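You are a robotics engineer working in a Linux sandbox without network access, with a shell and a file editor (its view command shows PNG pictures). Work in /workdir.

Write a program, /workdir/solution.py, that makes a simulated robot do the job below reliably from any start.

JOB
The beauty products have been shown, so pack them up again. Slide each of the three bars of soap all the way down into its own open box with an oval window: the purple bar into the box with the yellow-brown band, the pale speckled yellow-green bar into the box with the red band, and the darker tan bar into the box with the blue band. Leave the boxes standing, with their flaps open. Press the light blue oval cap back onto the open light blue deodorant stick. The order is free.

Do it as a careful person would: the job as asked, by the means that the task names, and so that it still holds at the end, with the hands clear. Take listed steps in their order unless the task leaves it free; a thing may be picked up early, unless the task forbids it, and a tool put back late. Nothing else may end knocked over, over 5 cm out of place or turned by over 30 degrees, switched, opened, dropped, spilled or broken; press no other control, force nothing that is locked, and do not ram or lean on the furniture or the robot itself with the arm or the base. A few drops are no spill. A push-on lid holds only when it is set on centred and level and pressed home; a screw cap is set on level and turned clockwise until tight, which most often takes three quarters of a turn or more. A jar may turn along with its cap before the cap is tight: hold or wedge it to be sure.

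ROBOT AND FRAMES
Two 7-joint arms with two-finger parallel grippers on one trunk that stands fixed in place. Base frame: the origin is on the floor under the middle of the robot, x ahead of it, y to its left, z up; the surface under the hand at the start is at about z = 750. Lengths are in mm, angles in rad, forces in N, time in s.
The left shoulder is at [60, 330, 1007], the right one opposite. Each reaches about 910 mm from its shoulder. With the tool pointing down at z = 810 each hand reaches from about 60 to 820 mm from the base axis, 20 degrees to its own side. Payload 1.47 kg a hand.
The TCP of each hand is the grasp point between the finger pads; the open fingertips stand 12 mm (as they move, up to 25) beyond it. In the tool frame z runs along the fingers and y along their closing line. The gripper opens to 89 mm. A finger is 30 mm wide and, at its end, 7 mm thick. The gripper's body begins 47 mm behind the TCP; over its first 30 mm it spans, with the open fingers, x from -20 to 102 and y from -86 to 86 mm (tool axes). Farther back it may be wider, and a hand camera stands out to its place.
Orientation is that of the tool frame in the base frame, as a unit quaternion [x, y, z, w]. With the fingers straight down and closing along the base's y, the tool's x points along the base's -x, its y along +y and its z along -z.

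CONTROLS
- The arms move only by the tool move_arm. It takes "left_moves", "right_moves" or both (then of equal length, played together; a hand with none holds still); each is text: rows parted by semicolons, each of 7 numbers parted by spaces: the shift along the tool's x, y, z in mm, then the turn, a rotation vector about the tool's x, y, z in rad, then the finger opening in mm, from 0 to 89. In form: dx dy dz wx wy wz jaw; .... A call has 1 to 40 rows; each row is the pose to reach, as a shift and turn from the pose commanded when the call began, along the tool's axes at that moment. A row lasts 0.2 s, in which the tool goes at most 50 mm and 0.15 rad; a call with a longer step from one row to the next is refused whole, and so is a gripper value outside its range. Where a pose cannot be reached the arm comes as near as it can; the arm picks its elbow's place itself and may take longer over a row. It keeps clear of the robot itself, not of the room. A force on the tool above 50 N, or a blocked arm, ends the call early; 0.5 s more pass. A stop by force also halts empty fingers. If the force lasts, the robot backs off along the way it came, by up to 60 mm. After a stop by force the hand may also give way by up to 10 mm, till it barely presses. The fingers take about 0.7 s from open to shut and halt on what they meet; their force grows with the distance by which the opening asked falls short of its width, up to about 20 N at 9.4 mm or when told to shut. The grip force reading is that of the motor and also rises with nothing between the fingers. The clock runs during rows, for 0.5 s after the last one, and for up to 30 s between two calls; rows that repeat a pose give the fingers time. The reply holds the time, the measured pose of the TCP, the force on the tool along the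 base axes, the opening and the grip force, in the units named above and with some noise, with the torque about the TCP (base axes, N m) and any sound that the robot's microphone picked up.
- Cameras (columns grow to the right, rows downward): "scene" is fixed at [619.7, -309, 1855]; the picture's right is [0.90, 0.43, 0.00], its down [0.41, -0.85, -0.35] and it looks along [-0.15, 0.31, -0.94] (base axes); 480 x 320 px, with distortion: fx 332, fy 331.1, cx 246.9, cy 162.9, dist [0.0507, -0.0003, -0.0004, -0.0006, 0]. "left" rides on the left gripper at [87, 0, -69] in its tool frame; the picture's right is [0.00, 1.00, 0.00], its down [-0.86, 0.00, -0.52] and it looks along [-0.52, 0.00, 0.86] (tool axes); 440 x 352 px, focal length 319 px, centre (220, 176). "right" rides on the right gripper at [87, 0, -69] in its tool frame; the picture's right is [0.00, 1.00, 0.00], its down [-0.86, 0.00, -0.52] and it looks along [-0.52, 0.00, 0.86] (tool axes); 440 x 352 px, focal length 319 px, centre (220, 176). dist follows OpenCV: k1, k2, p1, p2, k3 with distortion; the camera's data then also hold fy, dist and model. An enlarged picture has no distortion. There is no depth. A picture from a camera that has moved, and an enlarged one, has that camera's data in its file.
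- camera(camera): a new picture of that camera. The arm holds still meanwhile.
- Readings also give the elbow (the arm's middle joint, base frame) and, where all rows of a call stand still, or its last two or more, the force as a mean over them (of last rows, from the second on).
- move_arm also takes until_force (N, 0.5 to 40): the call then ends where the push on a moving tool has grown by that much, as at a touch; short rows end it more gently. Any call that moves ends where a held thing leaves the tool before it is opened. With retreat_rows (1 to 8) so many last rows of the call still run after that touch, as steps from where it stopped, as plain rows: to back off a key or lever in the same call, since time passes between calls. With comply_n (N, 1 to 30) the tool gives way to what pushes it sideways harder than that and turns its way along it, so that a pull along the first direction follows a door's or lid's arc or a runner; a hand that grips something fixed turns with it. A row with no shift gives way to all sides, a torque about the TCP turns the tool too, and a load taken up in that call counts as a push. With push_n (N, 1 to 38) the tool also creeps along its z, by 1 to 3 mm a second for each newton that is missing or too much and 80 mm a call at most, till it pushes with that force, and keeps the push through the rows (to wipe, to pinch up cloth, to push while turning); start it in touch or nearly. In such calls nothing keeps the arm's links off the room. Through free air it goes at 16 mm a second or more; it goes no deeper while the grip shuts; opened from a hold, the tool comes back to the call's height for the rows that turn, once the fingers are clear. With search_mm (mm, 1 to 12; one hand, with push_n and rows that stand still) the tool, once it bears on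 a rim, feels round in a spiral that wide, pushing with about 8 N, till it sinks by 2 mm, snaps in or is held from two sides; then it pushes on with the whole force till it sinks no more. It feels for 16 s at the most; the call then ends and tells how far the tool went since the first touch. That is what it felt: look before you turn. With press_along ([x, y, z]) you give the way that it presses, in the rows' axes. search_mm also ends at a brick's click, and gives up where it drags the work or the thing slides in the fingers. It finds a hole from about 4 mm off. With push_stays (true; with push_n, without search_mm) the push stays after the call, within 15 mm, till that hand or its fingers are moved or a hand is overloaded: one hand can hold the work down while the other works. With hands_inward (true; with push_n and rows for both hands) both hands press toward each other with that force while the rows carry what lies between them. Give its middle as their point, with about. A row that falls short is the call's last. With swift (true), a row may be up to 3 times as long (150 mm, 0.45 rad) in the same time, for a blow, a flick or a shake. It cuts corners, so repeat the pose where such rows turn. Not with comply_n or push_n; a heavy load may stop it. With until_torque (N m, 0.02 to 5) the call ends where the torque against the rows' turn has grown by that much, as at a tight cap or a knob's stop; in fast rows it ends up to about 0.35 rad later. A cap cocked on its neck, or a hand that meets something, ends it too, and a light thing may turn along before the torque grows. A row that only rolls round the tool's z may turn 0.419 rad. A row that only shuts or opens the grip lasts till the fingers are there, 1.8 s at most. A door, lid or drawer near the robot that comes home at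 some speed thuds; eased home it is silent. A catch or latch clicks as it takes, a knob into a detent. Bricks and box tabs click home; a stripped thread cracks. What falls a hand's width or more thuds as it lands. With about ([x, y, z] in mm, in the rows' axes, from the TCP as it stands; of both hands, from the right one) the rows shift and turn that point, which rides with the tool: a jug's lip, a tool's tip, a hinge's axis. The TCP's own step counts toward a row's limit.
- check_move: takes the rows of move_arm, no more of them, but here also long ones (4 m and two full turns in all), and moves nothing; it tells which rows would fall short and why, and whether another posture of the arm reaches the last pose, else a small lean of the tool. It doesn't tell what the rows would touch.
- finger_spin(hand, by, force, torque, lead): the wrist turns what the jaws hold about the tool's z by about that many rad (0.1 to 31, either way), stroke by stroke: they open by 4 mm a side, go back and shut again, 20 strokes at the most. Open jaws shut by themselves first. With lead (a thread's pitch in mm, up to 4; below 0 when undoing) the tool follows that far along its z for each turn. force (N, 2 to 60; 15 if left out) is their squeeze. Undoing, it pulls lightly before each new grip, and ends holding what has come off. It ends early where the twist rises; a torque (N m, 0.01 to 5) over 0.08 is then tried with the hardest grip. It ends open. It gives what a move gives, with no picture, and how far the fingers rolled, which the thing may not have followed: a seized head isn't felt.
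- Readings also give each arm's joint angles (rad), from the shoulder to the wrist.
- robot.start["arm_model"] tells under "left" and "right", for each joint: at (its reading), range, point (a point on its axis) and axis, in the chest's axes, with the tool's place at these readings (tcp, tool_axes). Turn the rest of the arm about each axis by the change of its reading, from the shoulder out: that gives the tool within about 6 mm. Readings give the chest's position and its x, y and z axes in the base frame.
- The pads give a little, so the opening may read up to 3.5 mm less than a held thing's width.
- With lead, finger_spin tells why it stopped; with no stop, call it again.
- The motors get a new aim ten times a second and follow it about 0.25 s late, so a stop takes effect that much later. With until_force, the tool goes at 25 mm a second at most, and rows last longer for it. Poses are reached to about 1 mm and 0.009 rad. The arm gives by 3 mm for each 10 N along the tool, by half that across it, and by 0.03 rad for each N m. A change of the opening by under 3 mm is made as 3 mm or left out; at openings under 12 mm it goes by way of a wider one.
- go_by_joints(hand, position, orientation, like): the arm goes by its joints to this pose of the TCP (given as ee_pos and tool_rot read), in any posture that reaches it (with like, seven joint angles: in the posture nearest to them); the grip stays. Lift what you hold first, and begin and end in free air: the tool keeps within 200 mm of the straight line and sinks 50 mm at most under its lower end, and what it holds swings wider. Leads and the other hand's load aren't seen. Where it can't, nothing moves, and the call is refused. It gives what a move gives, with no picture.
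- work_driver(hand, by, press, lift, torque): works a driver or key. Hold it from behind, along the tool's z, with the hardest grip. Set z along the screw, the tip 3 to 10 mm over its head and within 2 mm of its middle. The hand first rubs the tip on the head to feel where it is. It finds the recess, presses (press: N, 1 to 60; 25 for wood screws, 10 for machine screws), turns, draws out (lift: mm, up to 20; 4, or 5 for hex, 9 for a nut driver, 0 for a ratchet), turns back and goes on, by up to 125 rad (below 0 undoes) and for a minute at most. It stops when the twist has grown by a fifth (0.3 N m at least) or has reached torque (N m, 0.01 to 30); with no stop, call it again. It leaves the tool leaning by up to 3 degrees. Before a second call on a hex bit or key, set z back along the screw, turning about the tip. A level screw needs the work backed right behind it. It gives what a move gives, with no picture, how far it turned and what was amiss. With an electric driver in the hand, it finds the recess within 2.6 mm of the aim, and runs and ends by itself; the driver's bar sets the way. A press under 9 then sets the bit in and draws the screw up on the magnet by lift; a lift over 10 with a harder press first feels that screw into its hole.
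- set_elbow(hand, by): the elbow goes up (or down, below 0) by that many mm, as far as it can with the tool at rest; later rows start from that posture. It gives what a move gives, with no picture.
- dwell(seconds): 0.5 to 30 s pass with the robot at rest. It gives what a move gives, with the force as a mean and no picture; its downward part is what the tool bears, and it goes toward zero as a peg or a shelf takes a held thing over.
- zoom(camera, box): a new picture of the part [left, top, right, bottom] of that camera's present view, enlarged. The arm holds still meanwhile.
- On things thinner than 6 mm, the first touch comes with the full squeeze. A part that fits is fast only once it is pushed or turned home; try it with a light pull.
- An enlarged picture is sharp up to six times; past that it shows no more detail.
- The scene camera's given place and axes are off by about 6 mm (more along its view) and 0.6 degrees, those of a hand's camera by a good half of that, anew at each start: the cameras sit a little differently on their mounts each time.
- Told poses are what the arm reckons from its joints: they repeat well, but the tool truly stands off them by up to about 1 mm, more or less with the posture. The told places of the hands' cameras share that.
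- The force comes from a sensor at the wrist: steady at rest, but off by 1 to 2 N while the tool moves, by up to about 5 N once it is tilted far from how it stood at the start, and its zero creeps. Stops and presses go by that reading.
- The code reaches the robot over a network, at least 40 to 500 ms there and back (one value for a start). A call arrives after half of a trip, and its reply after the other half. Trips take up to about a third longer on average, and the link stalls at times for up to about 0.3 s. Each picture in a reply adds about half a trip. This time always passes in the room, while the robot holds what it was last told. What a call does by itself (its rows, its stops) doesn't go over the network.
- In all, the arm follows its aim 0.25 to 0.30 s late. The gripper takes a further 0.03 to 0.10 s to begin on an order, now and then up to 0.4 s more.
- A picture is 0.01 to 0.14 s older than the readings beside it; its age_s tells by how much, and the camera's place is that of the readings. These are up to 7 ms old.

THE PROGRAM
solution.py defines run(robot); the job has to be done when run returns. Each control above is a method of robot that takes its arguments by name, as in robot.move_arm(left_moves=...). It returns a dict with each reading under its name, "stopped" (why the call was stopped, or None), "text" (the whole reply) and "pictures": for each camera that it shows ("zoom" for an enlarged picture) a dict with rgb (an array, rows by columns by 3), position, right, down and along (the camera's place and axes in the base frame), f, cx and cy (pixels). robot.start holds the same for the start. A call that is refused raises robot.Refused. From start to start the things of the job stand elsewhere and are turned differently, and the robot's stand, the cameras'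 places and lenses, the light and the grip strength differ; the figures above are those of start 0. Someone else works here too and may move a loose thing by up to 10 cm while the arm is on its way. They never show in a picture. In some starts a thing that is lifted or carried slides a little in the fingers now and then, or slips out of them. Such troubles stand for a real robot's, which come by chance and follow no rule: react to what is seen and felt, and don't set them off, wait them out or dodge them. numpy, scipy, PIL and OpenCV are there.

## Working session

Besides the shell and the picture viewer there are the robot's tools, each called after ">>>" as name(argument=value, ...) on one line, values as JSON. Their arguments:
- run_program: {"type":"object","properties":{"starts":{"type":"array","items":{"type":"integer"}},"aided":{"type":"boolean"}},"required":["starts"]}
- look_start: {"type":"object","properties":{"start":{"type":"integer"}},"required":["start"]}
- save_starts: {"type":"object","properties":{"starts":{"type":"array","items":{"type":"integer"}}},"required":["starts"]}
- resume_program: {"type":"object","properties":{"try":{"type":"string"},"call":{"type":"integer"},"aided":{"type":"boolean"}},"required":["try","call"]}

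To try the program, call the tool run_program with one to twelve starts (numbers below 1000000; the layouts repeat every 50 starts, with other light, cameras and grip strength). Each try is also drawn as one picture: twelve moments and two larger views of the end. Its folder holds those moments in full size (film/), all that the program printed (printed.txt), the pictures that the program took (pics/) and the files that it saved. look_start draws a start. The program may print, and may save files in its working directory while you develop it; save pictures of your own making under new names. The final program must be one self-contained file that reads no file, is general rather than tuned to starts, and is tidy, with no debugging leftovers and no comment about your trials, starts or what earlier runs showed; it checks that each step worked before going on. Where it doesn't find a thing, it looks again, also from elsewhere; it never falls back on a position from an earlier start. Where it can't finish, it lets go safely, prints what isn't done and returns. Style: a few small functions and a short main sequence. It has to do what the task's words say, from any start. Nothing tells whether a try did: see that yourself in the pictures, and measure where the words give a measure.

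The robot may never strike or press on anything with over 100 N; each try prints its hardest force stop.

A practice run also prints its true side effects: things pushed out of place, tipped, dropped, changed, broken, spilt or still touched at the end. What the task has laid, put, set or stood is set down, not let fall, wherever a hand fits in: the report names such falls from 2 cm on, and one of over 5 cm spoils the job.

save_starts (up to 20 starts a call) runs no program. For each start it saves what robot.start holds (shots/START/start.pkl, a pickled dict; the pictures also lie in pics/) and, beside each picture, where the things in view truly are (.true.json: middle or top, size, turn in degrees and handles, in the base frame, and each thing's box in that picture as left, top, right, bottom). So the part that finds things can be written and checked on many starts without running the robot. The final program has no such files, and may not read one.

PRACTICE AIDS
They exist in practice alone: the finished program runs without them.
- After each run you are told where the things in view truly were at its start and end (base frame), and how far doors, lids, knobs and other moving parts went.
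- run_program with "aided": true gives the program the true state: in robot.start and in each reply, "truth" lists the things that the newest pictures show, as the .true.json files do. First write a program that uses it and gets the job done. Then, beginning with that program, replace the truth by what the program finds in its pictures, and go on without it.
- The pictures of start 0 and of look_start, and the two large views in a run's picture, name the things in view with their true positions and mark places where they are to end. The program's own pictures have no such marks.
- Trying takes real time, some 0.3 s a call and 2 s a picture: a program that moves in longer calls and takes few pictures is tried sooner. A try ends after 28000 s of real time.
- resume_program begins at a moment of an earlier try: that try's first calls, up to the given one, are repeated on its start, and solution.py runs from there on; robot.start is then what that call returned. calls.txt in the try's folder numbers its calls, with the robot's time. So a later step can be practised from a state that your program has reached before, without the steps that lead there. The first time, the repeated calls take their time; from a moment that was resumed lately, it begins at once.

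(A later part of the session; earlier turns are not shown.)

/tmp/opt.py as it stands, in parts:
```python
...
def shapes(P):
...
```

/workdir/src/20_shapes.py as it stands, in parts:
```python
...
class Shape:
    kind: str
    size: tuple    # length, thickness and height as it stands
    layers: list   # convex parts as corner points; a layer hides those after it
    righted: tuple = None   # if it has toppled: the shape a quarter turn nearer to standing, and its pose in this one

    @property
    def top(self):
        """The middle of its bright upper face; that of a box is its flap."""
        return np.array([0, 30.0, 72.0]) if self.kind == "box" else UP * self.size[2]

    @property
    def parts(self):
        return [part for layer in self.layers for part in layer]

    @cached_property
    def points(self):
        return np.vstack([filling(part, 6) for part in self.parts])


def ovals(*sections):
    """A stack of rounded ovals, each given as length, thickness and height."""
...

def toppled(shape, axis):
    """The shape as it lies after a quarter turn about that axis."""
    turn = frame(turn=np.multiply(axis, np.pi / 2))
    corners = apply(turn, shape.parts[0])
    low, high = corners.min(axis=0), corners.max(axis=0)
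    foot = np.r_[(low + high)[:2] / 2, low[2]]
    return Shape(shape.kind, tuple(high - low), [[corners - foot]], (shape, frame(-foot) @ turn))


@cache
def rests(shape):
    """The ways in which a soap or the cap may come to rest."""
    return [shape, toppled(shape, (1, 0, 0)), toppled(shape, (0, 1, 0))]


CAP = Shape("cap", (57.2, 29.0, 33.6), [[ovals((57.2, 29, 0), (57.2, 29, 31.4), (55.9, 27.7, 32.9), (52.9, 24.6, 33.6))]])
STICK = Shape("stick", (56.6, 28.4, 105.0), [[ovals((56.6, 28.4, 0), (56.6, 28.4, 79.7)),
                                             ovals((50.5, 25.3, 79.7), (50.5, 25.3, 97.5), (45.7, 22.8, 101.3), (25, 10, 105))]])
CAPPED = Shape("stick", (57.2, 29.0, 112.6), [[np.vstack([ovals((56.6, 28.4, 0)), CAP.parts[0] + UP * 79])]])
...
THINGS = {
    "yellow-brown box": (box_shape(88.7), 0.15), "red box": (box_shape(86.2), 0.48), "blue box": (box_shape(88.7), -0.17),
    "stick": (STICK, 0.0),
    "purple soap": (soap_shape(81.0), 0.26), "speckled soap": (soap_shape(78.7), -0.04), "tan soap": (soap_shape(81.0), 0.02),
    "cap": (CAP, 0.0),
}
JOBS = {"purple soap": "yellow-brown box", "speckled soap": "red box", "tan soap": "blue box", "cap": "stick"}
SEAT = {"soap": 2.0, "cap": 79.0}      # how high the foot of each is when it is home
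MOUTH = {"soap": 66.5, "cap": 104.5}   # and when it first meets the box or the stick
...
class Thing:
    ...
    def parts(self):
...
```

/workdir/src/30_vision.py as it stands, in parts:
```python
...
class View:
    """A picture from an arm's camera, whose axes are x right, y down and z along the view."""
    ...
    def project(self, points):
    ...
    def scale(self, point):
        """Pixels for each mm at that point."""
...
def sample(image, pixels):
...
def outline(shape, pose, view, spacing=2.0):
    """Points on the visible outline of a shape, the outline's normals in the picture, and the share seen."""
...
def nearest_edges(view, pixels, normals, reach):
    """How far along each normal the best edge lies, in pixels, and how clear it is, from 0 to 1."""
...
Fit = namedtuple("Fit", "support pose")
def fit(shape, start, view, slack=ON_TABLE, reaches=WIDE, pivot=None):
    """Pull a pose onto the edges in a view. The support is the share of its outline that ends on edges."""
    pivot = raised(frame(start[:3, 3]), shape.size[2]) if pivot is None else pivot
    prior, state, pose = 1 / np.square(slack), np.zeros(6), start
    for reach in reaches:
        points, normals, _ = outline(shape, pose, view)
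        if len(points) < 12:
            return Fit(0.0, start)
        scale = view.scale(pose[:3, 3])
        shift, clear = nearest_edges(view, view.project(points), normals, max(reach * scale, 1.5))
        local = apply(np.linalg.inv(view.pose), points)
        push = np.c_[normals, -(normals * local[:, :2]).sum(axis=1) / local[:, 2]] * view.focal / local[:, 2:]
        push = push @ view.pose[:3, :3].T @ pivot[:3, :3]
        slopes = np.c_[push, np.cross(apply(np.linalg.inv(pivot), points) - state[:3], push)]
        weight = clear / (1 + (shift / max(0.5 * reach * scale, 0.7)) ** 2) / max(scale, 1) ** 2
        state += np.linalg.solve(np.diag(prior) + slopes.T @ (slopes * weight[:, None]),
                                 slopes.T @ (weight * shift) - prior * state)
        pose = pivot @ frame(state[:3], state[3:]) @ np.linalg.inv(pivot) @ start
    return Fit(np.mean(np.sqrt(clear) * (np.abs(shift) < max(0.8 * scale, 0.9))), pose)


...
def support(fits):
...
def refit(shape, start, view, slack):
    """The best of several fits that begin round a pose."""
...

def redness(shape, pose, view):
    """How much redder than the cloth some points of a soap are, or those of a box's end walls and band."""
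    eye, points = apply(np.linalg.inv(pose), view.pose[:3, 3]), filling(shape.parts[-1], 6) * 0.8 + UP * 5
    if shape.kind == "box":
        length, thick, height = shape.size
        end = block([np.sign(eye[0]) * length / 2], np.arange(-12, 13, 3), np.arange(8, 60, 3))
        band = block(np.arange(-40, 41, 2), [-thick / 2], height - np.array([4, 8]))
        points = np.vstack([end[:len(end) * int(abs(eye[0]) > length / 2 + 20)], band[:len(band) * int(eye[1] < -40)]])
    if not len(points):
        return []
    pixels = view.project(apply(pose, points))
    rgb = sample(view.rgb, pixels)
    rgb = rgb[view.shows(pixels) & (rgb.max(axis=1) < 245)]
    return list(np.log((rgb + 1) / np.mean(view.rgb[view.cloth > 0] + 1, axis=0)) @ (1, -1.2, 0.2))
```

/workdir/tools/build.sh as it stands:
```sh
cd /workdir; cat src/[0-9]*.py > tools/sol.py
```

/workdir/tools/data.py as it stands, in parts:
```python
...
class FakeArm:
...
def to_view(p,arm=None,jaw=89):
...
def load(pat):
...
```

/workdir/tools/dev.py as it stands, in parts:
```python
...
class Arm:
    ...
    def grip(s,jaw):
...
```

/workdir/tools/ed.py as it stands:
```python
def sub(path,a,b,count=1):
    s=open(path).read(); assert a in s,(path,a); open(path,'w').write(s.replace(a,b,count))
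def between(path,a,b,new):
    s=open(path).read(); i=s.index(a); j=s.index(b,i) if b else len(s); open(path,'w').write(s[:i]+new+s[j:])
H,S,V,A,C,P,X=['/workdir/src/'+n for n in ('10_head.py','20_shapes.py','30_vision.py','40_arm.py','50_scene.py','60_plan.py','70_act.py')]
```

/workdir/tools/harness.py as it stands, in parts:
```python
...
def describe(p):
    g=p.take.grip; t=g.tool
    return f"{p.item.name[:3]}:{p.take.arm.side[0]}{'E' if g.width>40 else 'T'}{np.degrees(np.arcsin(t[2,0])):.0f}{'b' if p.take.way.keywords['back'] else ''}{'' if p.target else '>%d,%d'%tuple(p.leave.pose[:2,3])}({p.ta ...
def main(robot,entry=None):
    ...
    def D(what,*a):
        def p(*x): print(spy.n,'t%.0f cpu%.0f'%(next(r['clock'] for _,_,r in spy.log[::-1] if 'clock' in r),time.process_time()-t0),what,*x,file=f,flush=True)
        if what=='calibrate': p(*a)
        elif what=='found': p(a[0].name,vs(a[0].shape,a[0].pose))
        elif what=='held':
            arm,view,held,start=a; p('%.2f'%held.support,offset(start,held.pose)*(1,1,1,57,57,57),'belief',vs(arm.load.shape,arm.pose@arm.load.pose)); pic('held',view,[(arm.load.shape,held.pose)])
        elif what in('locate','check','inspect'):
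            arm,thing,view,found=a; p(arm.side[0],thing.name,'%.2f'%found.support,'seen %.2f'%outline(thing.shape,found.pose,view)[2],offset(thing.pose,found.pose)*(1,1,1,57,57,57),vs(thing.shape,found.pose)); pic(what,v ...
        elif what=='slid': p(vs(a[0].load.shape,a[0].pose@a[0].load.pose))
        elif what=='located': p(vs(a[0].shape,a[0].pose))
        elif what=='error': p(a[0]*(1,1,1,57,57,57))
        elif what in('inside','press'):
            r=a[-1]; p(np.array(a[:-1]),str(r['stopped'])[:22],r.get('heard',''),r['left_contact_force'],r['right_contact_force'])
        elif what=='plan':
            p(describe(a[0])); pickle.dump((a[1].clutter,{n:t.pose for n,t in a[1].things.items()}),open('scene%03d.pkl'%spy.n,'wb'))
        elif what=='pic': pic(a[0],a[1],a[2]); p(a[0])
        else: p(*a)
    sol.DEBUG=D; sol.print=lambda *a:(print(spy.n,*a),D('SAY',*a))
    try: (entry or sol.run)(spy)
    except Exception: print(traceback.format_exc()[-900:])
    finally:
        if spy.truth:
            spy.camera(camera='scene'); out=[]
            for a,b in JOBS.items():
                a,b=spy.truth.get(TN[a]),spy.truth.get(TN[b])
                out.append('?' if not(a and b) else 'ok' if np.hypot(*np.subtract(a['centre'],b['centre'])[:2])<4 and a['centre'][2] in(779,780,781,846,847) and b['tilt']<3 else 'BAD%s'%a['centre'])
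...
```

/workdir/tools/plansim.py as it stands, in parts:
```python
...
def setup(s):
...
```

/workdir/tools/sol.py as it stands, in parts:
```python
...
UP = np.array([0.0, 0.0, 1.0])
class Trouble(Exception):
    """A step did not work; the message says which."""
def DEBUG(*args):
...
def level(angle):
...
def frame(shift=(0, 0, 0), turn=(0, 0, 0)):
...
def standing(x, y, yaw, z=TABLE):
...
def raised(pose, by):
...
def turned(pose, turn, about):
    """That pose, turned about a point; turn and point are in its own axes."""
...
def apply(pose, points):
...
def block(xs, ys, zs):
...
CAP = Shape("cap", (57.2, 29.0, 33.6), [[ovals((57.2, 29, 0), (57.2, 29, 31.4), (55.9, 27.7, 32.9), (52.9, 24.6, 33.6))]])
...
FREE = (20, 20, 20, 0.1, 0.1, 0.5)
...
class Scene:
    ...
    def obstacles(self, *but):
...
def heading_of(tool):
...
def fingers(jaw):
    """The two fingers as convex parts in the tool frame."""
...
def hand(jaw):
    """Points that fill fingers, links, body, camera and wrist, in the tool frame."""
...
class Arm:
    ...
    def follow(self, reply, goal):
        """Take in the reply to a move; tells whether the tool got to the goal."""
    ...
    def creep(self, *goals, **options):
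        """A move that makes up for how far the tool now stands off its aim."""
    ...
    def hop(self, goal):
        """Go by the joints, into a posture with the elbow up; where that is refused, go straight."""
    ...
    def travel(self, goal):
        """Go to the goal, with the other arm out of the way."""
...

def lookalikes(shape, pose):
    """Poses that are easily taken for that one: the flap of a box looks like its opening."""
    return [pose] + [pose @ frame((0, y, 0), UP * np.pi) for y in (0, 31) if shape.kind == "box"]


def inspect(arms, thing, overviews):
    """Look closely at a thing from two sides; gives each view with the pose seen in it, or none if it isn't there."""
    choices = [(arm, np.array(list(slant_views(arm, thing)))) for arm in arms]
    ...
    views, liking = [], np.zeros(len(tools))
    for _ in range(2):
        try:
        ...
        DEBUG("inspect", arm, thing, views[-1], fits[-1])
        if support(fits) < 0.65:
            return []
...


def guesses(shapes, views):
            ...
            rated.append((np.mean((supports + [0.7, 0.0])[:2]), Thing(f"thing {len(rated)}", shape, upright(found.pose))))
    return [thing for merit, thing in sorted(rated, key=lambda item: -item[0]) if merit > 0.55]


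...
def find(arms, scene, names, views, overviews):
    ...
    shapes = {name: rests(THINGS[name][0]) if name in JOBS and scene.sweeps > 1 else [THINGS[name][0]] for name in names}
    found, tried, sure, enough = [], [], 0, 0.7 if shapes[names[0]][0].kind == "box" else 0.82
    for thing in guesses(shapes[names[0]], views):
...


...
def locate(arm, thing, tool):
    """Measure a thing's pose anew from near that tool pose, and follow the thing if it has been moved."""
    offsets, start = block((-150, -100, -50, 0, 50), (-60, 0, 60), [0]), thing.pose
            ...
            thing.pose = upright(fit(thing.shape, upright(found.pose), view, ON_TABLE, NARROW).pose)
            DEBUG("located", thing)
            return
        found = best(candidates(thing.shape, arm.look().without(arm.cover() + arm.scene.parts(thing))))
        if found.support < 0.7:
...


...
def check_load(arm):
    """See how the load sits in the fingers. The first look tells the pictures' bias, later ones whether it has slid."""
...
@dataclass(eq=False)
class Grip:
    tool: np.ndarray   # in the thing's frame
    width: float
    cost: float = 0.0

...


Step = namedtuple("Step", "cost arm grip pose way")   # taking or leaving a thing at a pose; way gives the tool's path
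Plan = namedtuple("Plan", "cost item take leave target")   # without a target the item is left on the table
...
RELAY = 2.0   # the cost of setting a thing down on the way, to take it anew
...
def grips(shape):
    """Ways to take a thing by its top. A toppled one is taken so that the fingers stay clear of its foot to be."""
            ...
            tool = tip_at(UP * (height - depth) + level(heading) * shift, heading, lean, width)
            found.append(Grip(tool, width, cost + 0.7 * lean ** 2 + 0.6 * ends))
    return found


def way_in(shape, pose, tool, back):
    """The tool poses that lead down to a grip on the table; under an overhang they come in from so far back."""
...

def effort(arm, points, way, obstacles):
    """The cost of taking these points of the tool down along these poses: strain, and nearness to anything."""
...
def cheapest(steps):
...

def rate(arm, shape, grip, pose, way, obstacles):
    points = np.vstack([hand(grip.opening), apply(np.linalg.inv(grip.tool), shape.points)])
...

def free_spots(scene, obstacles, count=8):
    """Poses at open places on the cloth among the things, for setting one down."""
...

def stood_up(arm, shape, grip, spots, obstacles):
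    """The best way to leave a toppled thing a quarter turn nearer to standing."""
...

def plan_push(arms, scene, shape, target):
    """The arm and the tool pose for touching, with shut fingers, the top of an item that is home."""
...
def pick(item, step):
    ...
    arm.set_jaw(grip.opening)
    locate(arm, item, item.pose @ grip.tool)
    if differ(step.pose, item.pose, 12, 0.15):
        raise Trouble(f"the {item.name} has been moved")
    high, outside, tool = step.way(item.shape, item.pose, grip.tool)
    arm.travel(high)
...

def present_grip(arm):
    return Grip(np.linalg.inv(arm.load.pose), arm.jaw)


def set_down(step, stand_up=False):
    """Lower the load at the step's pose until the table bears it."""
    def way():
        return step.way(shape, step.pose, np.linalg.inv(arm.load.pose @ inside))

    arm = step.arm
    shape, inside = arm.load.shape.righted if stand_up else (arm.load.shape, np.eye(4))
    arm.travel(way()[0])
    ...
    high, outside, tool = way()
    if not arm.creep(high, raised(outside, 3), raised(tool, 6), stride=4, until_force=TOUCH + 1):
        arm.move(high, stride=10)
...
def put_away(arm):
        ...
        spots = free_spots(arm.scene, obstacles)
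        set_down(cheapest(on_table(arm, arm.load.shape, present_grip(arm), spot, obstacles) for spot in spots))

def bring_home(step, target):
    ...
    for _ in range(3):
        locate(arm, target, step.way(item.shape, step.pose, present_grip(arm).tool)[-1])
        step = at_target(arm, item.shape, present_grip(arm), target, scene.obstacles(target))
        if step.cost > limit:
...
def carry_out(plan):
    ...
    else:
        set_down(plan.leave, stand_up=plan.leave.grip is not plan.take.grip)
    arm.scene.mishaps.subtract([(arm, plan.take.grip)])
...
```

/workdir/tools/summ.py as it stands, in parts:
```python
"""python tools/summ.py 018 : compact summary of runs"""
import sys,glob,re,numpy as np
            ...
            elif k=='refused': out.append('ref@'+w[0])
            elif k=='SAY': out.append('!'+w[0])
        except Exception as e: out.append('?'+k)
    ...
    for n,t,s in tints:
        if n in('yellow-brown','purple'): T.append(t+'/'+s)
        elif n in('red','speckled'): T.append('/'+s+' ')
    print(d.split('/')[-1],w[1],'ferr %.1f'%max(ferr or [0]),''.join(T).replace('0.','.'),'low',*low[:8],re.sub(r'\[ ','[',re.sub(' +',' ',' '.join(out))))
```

View /workdir/view/m.png

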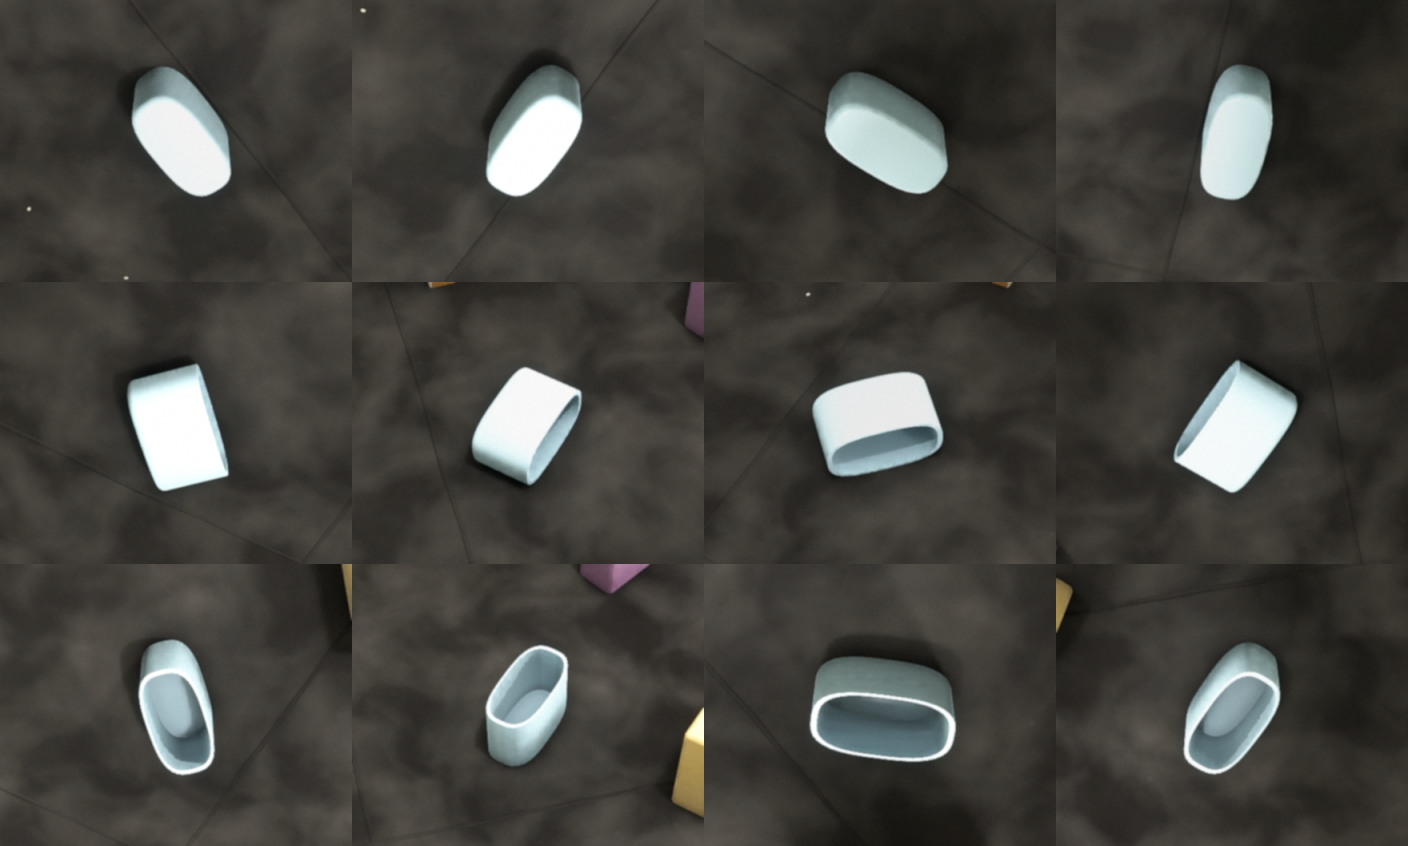

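```bash
cd /workdir && cat > /tmp/t.py <<'E'
import sys; sys.path.insert(0,'/workdir/tools')
from data import *
np.set_printoptions(precision=2,suppress=True,linewidth=160)
o=pickle.load(open('/workdir/runs/020_start50/cap.pkl','rb'))
side=rests(CAP)[1]; up=toppled(side,(1,0,0))
def own(shape): return np.eye(4) if not shape.righted else shape.righted[1]@own(shape.righted[0])
def ends(shape,pose,v):
    p=pose@own(shape); out=[]
    for z,n in ((0,-1),(33.6,1)):
        eye=apply(np.linalg.inv(p),v.pose[:3,3])-UP*z; facing=n*eye[2]/np.linalg.norm(eye)
        if facing>0:
            r,w=(sample(v.rgb,v.project(apply(p,ovals((57.2-d,29-d,z))))).mean(axis=1) for d in (2.4,10))
            out+=['open' if n<0 else 'shut',round(facing,2),np.percentile(np.log(r/w),(10,25,50,75))]
    return out
def rms(shape,pose,v):
    p,n,_=outline(shape,pose,v,1.0); s,c=nearest_edges(v,v.project(p),n,1.5*v.scale(pose[:3,3])); return np.sqrt((c*s**2).sum()/c.sum())/v.scale(pose[:3,3])
D=[]
for i,(size,pose,told,rgb,f,c) in enumerate(o):
    D.append(([CAP,side,up][i//4],pose,View(FakeArm(),told,rgb,f,c+.5)))
L=pickle.load(open('/workdir/runs/018_start84/log.pkl','rb'))
P=pickle.load(open('/workdir/runs/018_start84/scene199.pkl','rb'))[1]['cap']
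for n in (195,198,203): D.append((side,P,to_view(L[n][2]['pictures']['zoom'],None,0)))
for shape,pose,v in D:
    a=max((refit(shape,pose@frame(turn=UP*t),v,FREE) for t in (0,np.pi)),key=lambda f:-rms(shape,f.pose,v))
    oth={CAP:up,up:CAP,side:side}[shape]; b=refit(oth,a.pose@frame(turn=UP*np.pi),v,FREE)
    print('%.2f %.2f rms %.2f %.2f'%(a.support,b.support,rms(shape,a.pose,v),rms(oth,b.pose,v)),*ends(shape,a.pose,v),'|',*ends(oth,b.pose,v))
E
python /tmp/t.py
```

```text
1.00 1.00 rms 0.06 0.05 shut 0.87 [-0.4  -0.22 -0.09 -0.01] | open 0.88 [-0.19 -0.06 -0.02 -0.  ]
1.00 1.00 rms 0.05 0.05 shut 0.88 [-0.37 -0.16 -0.08 -0.06] | open 0.88 [-0.27 -0.21 -0.03 -0.  ]
1.00 1.00 rms 0.06 0.07 shut 0.87 [-0.35 -0.25 -0.11 -0.08] | open 0.87 [-0.21 -0.16 -0.06  0.03]
1.00 1.00 rms 0.05 0.05 shut 0.88 [-0.41 -0.15 -0.08 -0.01] | open 0.88 [-0.16 -0.08 -0.03 -0.  ]
1.00 0.98 rms 0.11 0.23 open 0.11 [-0.33 -0.22 -0.    0.09] | shut 0.1 [-0.49 -0.46 -0.16  0.05]
1.00 0.98 rms 0.13 0.21 open 0.3 [-0.19 -0.14  0.15  0.39] | shut 0.29 [-1.04 -0.93 -0.34 -0.01]
1.00 1.00 rms 0.09 0.17 open 0.62 [-0.1  -0.03  0.44  0.69] | shut 0.63 [-1.04 -0.7   0.35  0.48]
1.00 0.97 rms 0.11 0.23 open 0.24 [-0.26 -0.2   0.15  0.28] | shut 0.22 [-0.92 -0.85 -0.12 -0.01]
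0.99 0.99 rms 0.11 0.13 open 0.88 [0.31 0.33 0.38 0.69] | shut 0.87 [-0.03  0.18  0.3   0.38]
1.00 1.00 rms 0.09 0.09 open 0.75 [0.23 0.28 0.47 0.56] | shut 0.74 [-0.16 -0.03  0.03  0.22]
1.00 1.00 rms 0.07 0.08 open 0.88 [0.69 0.81 0.89 1.06] | shut 0.88 [0.35 0.44 0.67 0.92]
1.00 1.00 rms 0.05 0.06 open 0.88 [0.39 0.44 0.58 0.68] | shut 0.88 [0.08 0.19 0.31 0.55]
1.00 1.00 rms 0.07 0.19 shut 0.27 [-1.72 -1.21 -0.8   0.24] | open 0.29 [-0.24 -0.13 -0.06  0.03]
1.00 0.99 rms 0.07 0.19 shut 0.2 [-1.09 -0.9  -0.67  0.2 ] | open 0.22 [-0.55 -0.16 -0.04  0.05]
1.00 1.00 rms 0.09 0.15 shut 0.78 [-1.03 -0.73 -0.33  0.33] | open 0.77 [-0.55 -0.19 -0.09  0.36]
```

```bash
cd /workdir
python - <<'E'
import sys; sys.path.insert(0,'tools')
from ed import *
sub(S,'''    righted: tuple = None   # if it has toppled: the shape a quarter turn nearer to standing, and its pose in this one
''','''    righted: "Shape" = None   # if it has toppled: the shape a quarter turn nearer to standing,
    insides: tuple = ()       # and the poses that this may have within it
''')
between(S,'def toppled(','CAP = ','''def toppled(shape, axis):
    """The shape as it lies after a quarter turn about that axis."""
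    turn = frame(turn=np.multiply(axis, np.pi / 2))
    corners = apply(turn, shape.parts[0])
    low, high = corners.min(axis=0), corners.max(axis=0)
    foot = np.r_[(low + high)[:2] / 2, low[2]]
    one_way = shape.kind == "cap" and not shape.righted
    insides = [frame(turn=UP * yaw) @ frame(-foot) @ turn for yaw in ((0,) if one_way else (0, np.pi))]
    return Shape(shape.kind, tuple(high - low), [[corners - foot]], shape, tuple(insides))


@cache
def rests(shape):
    """The outlines with which a soap or the cap may come to rest."""
    return [shape, toppled(shape, (1, 0, 0)), toppled(shape, (0, 1, 0))]


''')
sub(S,'STICK = Shape','UPTURNED = toppled(rests(CAP)[1], (1, 0, 0))\nSTICK = Shape')
sub(V,'''    return Fit(np.mean(np.sqrt(clear) * (np.abs(shift) < max(0.8 * scale, 0.9))), pose)''','''    miss = np.abs(shift) / max(0.8 * scale, 0.9)
    return Fit(np.mean(np.sqrt(clear) * (miss < 1) * (1.02 - 0.2 * miss)), pose)''')
sub(V,'''def redness(''','''def hollow(pose, view):
    """Whether the top of the cap shows as a bright rim round a darker inside."""
    length, thick, height = CAP.size
    rim, inside = (sample(view.rgb, view.project(apply(pose, ovals((length - by, thick - by, height))))) for by in (2.4, 10))
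    return np.median(np.log((rim + 1) / (inside + 1))) > 0.15


def redness(''')
between(C,'def lookalikes(','def inspect(','''def lookalikes(shape, pose):
    """Poses that are easily mixed up: the flap of a box looks like its opening, one end of the cap like the other."""
    shifts = (0, 31) if shape.kind == "box" else (0,) if shape.righted is CAP else ()
    return [pose] + [pose @ frame((0, y, 0), UP * np.pi) for y in shifts]


''')
sub(C,'if support(fits) < 0.65:','if support(fits) < 0.6:')
sub(C,'0.7 if shapes[names[0]][0].kind == "box" else 0.82','0.68 if shapes[names[0]][0].kind == "box" else 0.8')
sub(C,'if merit > 0.55]','if merit > 0.52]')
sub(C,'''            DEBUG("located", thing)
            return
''','''            DEBUG("located", thing)
            return view
''')
sub(C,'and follow the thing if it has been moved."""','and follow it if it has been moved; gives the view."""')
# planner: grips know their shape
sub(P,'''class Grip:
    tool''','''class Grip:
    shape: Shape
    tool''')
sub(P,'found.append(Grip(tool,','found.append(Grip(shape, tool,')
between(P,'def way_in(','def effort(','''def way_in(grip, pose, back):
    """The tool poses that lead down to a grip on the table; under an overhang they come in from so far back."""
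    tool = pose @ grip.tool
    outside = frame(level(heading_of(tool)) * back + UP * 3) @ tool
    return [raised(outside, 40), outside, tool]


def way_home(grip, pose, corner):
    """The tool poses that bring an item home: it dips one corner, moves that to the wall, and levels out."""
    shape = grip.shape
    mouth = raised(pose, MOUTH[shape.kind] - SEAT[shape.kind])
    tilt, foot = np.cross(UP, corner * (0.14, 0.3, 0)), corner * shape.size / 2
    to_wall = corner if shape.kind == "soap" else -corner
    poses = [turned(mouth @ frame(to_wall * shift + UP * rise), tilt * tipped, foot) @ grip.tool
             for shift, rise, tipped in [(-4, 7, 1), (-4, -5, 1), (2, -5.5, 1), (2.5, -6.5, 0), (0, -12, 0)]]
    if shape.kind == "cap":
        return poses + [raised(pose, 4) @ grip.tool]
    lowest = apply(poses[-1], np.vstack(fingers(grip.width)))[:, 2].min()
    return poses + [raised(poses[-1], mouth[2, 3] + 4 - lowest)]


''')
between(P,'def rate(','def free_spots(','''def rate(arm, grip, pose, way, obstacles):
    points = np.vstack([hand(grip.opening), apply(np.linalg.inv(grip.tool), grip.shape.points)])
    cost = effort(arm, points, way(grip, pose), obstacles) + grip.cost / 2 + arm.scene.mishaps[arm, grip] / 2
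    return Step(cost, arm, grip, pose, way)


def on_table(arm, grip, pose, obstacles):
    """The best way to take or leave a thing that stands at that pose."""
    step = rate(arm, grip, pose, partial(way_in, back=0), obstacles)
    if not 1 < step.cost < np.inf:
        return step
    sideways = cheapest(rate(arm, grip, pose, partial(way_in, back=back), obstacles) for back in (-35, 35))
    return cheapest([step, sideways._replace(cost=sideways.cost + 0.35)])


def at_target(arm, grip, target, obstacles):
    """The best way round, and the best corner to dip, for bringing an item home."""
    seats = [target.pose @ frame(UP * SEAT[grip.shape.kind], UP * turn) for turn in (0, np.pi)]
    return cheapest(rate(arm, grip, seat, partial(way_home, corner=corner), obstacles)
                    for seat, corner in product(seats, block((-1, 1), (-1, 1), [0])))


''')
between(P,'def stood_up(','def plan_push(','''def stood_up(arm, grip, spots, obstacles):
    """The best way to leave a toppled thing a quarter turn nearer to standing."""
    afters = [Grip(grip.shape.righted, np.linalg.inv(inside) @ grip.tool, grip.width) for inside in grip.shape.insides]
    after = min(afters, key=lambda after: after.tool[2, 2])
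    return cheapest(on_table(arm, after, spot, obstacles) for spot in spots[:1 if after.tool[2, 2] > -0.4 else None])


def plan_job(arms, scene, item, target):
    """The next carry for an item: home, or onto its foot, or first to a place where it can be taken anew."""
    around, beside, lying = scene.obstacles(item), scene.obstacles(item, target), item.shape.righted
    holds, spots = list(product(arms, grips(item.shape))), free_spots(scene, around)
    takes = [on_table(arm, grip, item.pose, around) for arm, grip in holds]
    gives = [stood_up(arm, grip, spots, around) if lying else at_target(arm, grip, target, beside) for arm, grip in holds]
    plans = [Plan(take.cost + give.cost, item, take, give, None if lying else target) for take, give in zip(takes, gives)]
    take, (give, (arm, grip)) = cheapest(takes), min(zip(gives, holds), key=lambda pair: pair[0].cost)
    if take.cost + RELAY + give.cost < cheapest(plans).cost:
        for spot in spots:
            leave = cheapest(on_table(take.arm, take.grip, spot @ frame(turn=UP * turn), around)
                             for turn in ((0,) if lying else (0, np.pi)))
            again = on_table(arm, grip, spot, around)
            plans.append(Plan(take.cost + leave.cost + RELAY / 2 + again.cost + give.cost, item, take, leave, None))
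    return cheapest(plans)


''')
sub(X,'''    locate(arm, item, item.pose @ grip.tool)
''','''    view = locate(arm, item, item.pose @ grip.tool)
    if item.shape in (CAP, UPTURNED) and hollow(item.pose, view) == (item.shape is CAP):
        item.shape = UPTURNED if item.shape is CAP else CAP
        raise Trouble("the cap stands the other way up")
''')
sub(X,'step.way(item.shape, item.pose, grip.tool)','step.way(grip, item.pose)')
between(X,'def present_grip(','    if not arm.creep(high, raised(outside, 3)','''def present_grip(arm):
    return Grip(arm.load.shape, np.linalg.inv(arm.load.pose), arm.jaw)


def set_down(step):
    """Lower the load at the step's pose until the table bears it."""
    arm, shape = step.arm, step.grip.shape
    arm.travel(step.way(present_grip(arm), step.pose)[0])
    check_load(arm)
    high, outside, tool = step.way(present_grip(arm), step.pose)
''')
sub(X,'on_table(arm, arm.load.shape, present_grip(arm), spot, obstacles)','on_table(arm, present_grip(arm), spot, obstacles)')
sub(X,'step.way(item.shape, step.pose, present_grip(arm).tool)','step.way(present_grip(arm), step.pose)',9)
sub(X,'at_target(arm, item.shape, present_grip(arm), target','at_target(arm, present_grip(arm), target')
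sub(X,'''        set_down(plan.leave, stand_up=plan.leave.grip is not plan.take.grip)''','''        inside = plan.take.grip.tool @ np.linalg.inv(plan.leave.grip.tool)
        arm.load = Thing(plan.item.name, plan.leave.grip.shape, arm.load.pose @ inside)
        arm.bias = np.linalg.inv(inside) @ arm.bias @ inside
        set_down(plan.leave)''')
# harness: drop injection for starts >= 1000
sub('tools/harness.py',"    sol.DEBUG=D;","""    import os; S=int(os.getcwd().split('start')[-1]); rng=np.random.default_rng(S); drops=Counter(); hop=Arm.hop
    def dropping(arm,goal):
        hop(arm,goal)
        if arm.load and drops[arm.load.name]<1+(arm.load.name=='cap') and rng.random()<0.5:
            drops[arm.load.name]+=1; D('DROP',arm.load.name,arm.pose[:3,3])
            spy.move_arm(**{arm.side+'_moves':'0 0 0 0 0 0 %d'%min(89,arm.jaw+6)}); arm.follow(spy.move_arm(**{arm.side+'_moves':'0 0 0 0 0 0 0'}),arm.aim)
    if 1000<=S<2000 and spy.truth: Arm.hop=dropping; sol.ROUNDS=30
    sol.DEBUG=D;""")
sub('tools/harness.py',"{n:t.pose for n,t in a[1].things.items()})","{n:t.pose for n,t in a[1].things.items()},{n:t.shape.size for n,t in a[1].things.items()})")
sub('tools/harness.py',"{'E' if g.width>40 else 'T'}","{'_' if g.shape.righted else ''}{'E' if g.width>40 else 'T'}")
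sub('tools/summ.py',"elif k=='SAY'","elif k=='DROP': out.append('DROP')\n            elif k=='SAY'")
sub('tools/summ.py',"        if n in('yellow-brown','purple'): T.append(t+'/'+s)\n        elif n in('red','speckled'): T.append('/'+s+' ')","        if n in('yellow-brown','purple'): T.append(t+'/'+s+' ')")
E
sh tools/build.sh; python tools/plansim.py '[0,34]'; python - <<'E'
import sys; sys.path.insert(0,'/workdir/tools')
from plansim import *
arms,sc=setup(0)
for n,shape in (('cap',UPTURNED),('cap',rests(CAP)[1]),('cap',rests(CAP)[2]),('tan soap',rests(THINGS['tan soap'][0])[1]),('tan soap',rests(THINGS['tan soap'][0])[2])):
  for yaw in (0,1.5,3,4.6):
    t=time.time(); it=Thing(n,shape,standing(450,100,yaw)); p=plan_job(arms,sc,it,sc.things[JOBS[n]]); print(describe(p),p.leave.grip.shape is not shape,'%.0fs'%(time.time()-t),end='; ')
  print()
E
```

```text
0 tan:rT0(0.0+0.1) pur:rT0(0.0+0.1) spe:lT45(0.2+0.6) cap:lE45(0.5+1.0) 13s
34 pur:lT30(0.3+0.3) tan:lE30(0.5+0.5) cap:lE30(0.4+1.1) spe:lT62>456,324(12.0+1.1) spe:lE30(0.5+0.4) 14s
cap:lE-32>504,36(0.5+0.0) True 4s; cap:lE-32>504,36(0.4+0.0) True 4s; cap:lE-32>504,36(0.6+0.0) True 4s; cap:lE-32>504,36(0.4+0.0) True 4s; 
cap:lE-32>504,36(0.5+0.0) True 2s; cap:lE-32>504,36(0.4+0.0) True 2s; cap:lE-32>504,36(0.9+0.0) True 2s; cap:rT0>504,84(0.0+0.0) False 3s; 
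cap:lT-32>504,36(0.1+0.0) True 2s; cap:lT-32>504,36(0.6+0.0) True 2s; cap:lT45>408,84(0.2+0.0) True 2s; cap:lT-32>504,36(0.3+0.0) True 2s; 
tan:lE-32>504,36(0.5+0.0) True 5s; tan:lE-32>504,36(0.4+0.0) True 5s; tan:lE-32>504,36(0.6+0.0) True 5s; tan:lE-32>504,36(0.4+0.0) True 4s; 
tan:lT-32>504,36(0.1+0.0) True 4s; tan:lT-32>504,36(0.3+0.0) True 4s; tan:lT-32>504,36(0.1+0.0) True 5s; tan:lT-32>504,36(0.3+0.0) True 5s; 
```

```bash
cd /workdir && cat solution.py
```

```text
import sys; sys.path.insert(0,'/workdir/tools')
import harness
def run(robot): harness.main(robot)
```

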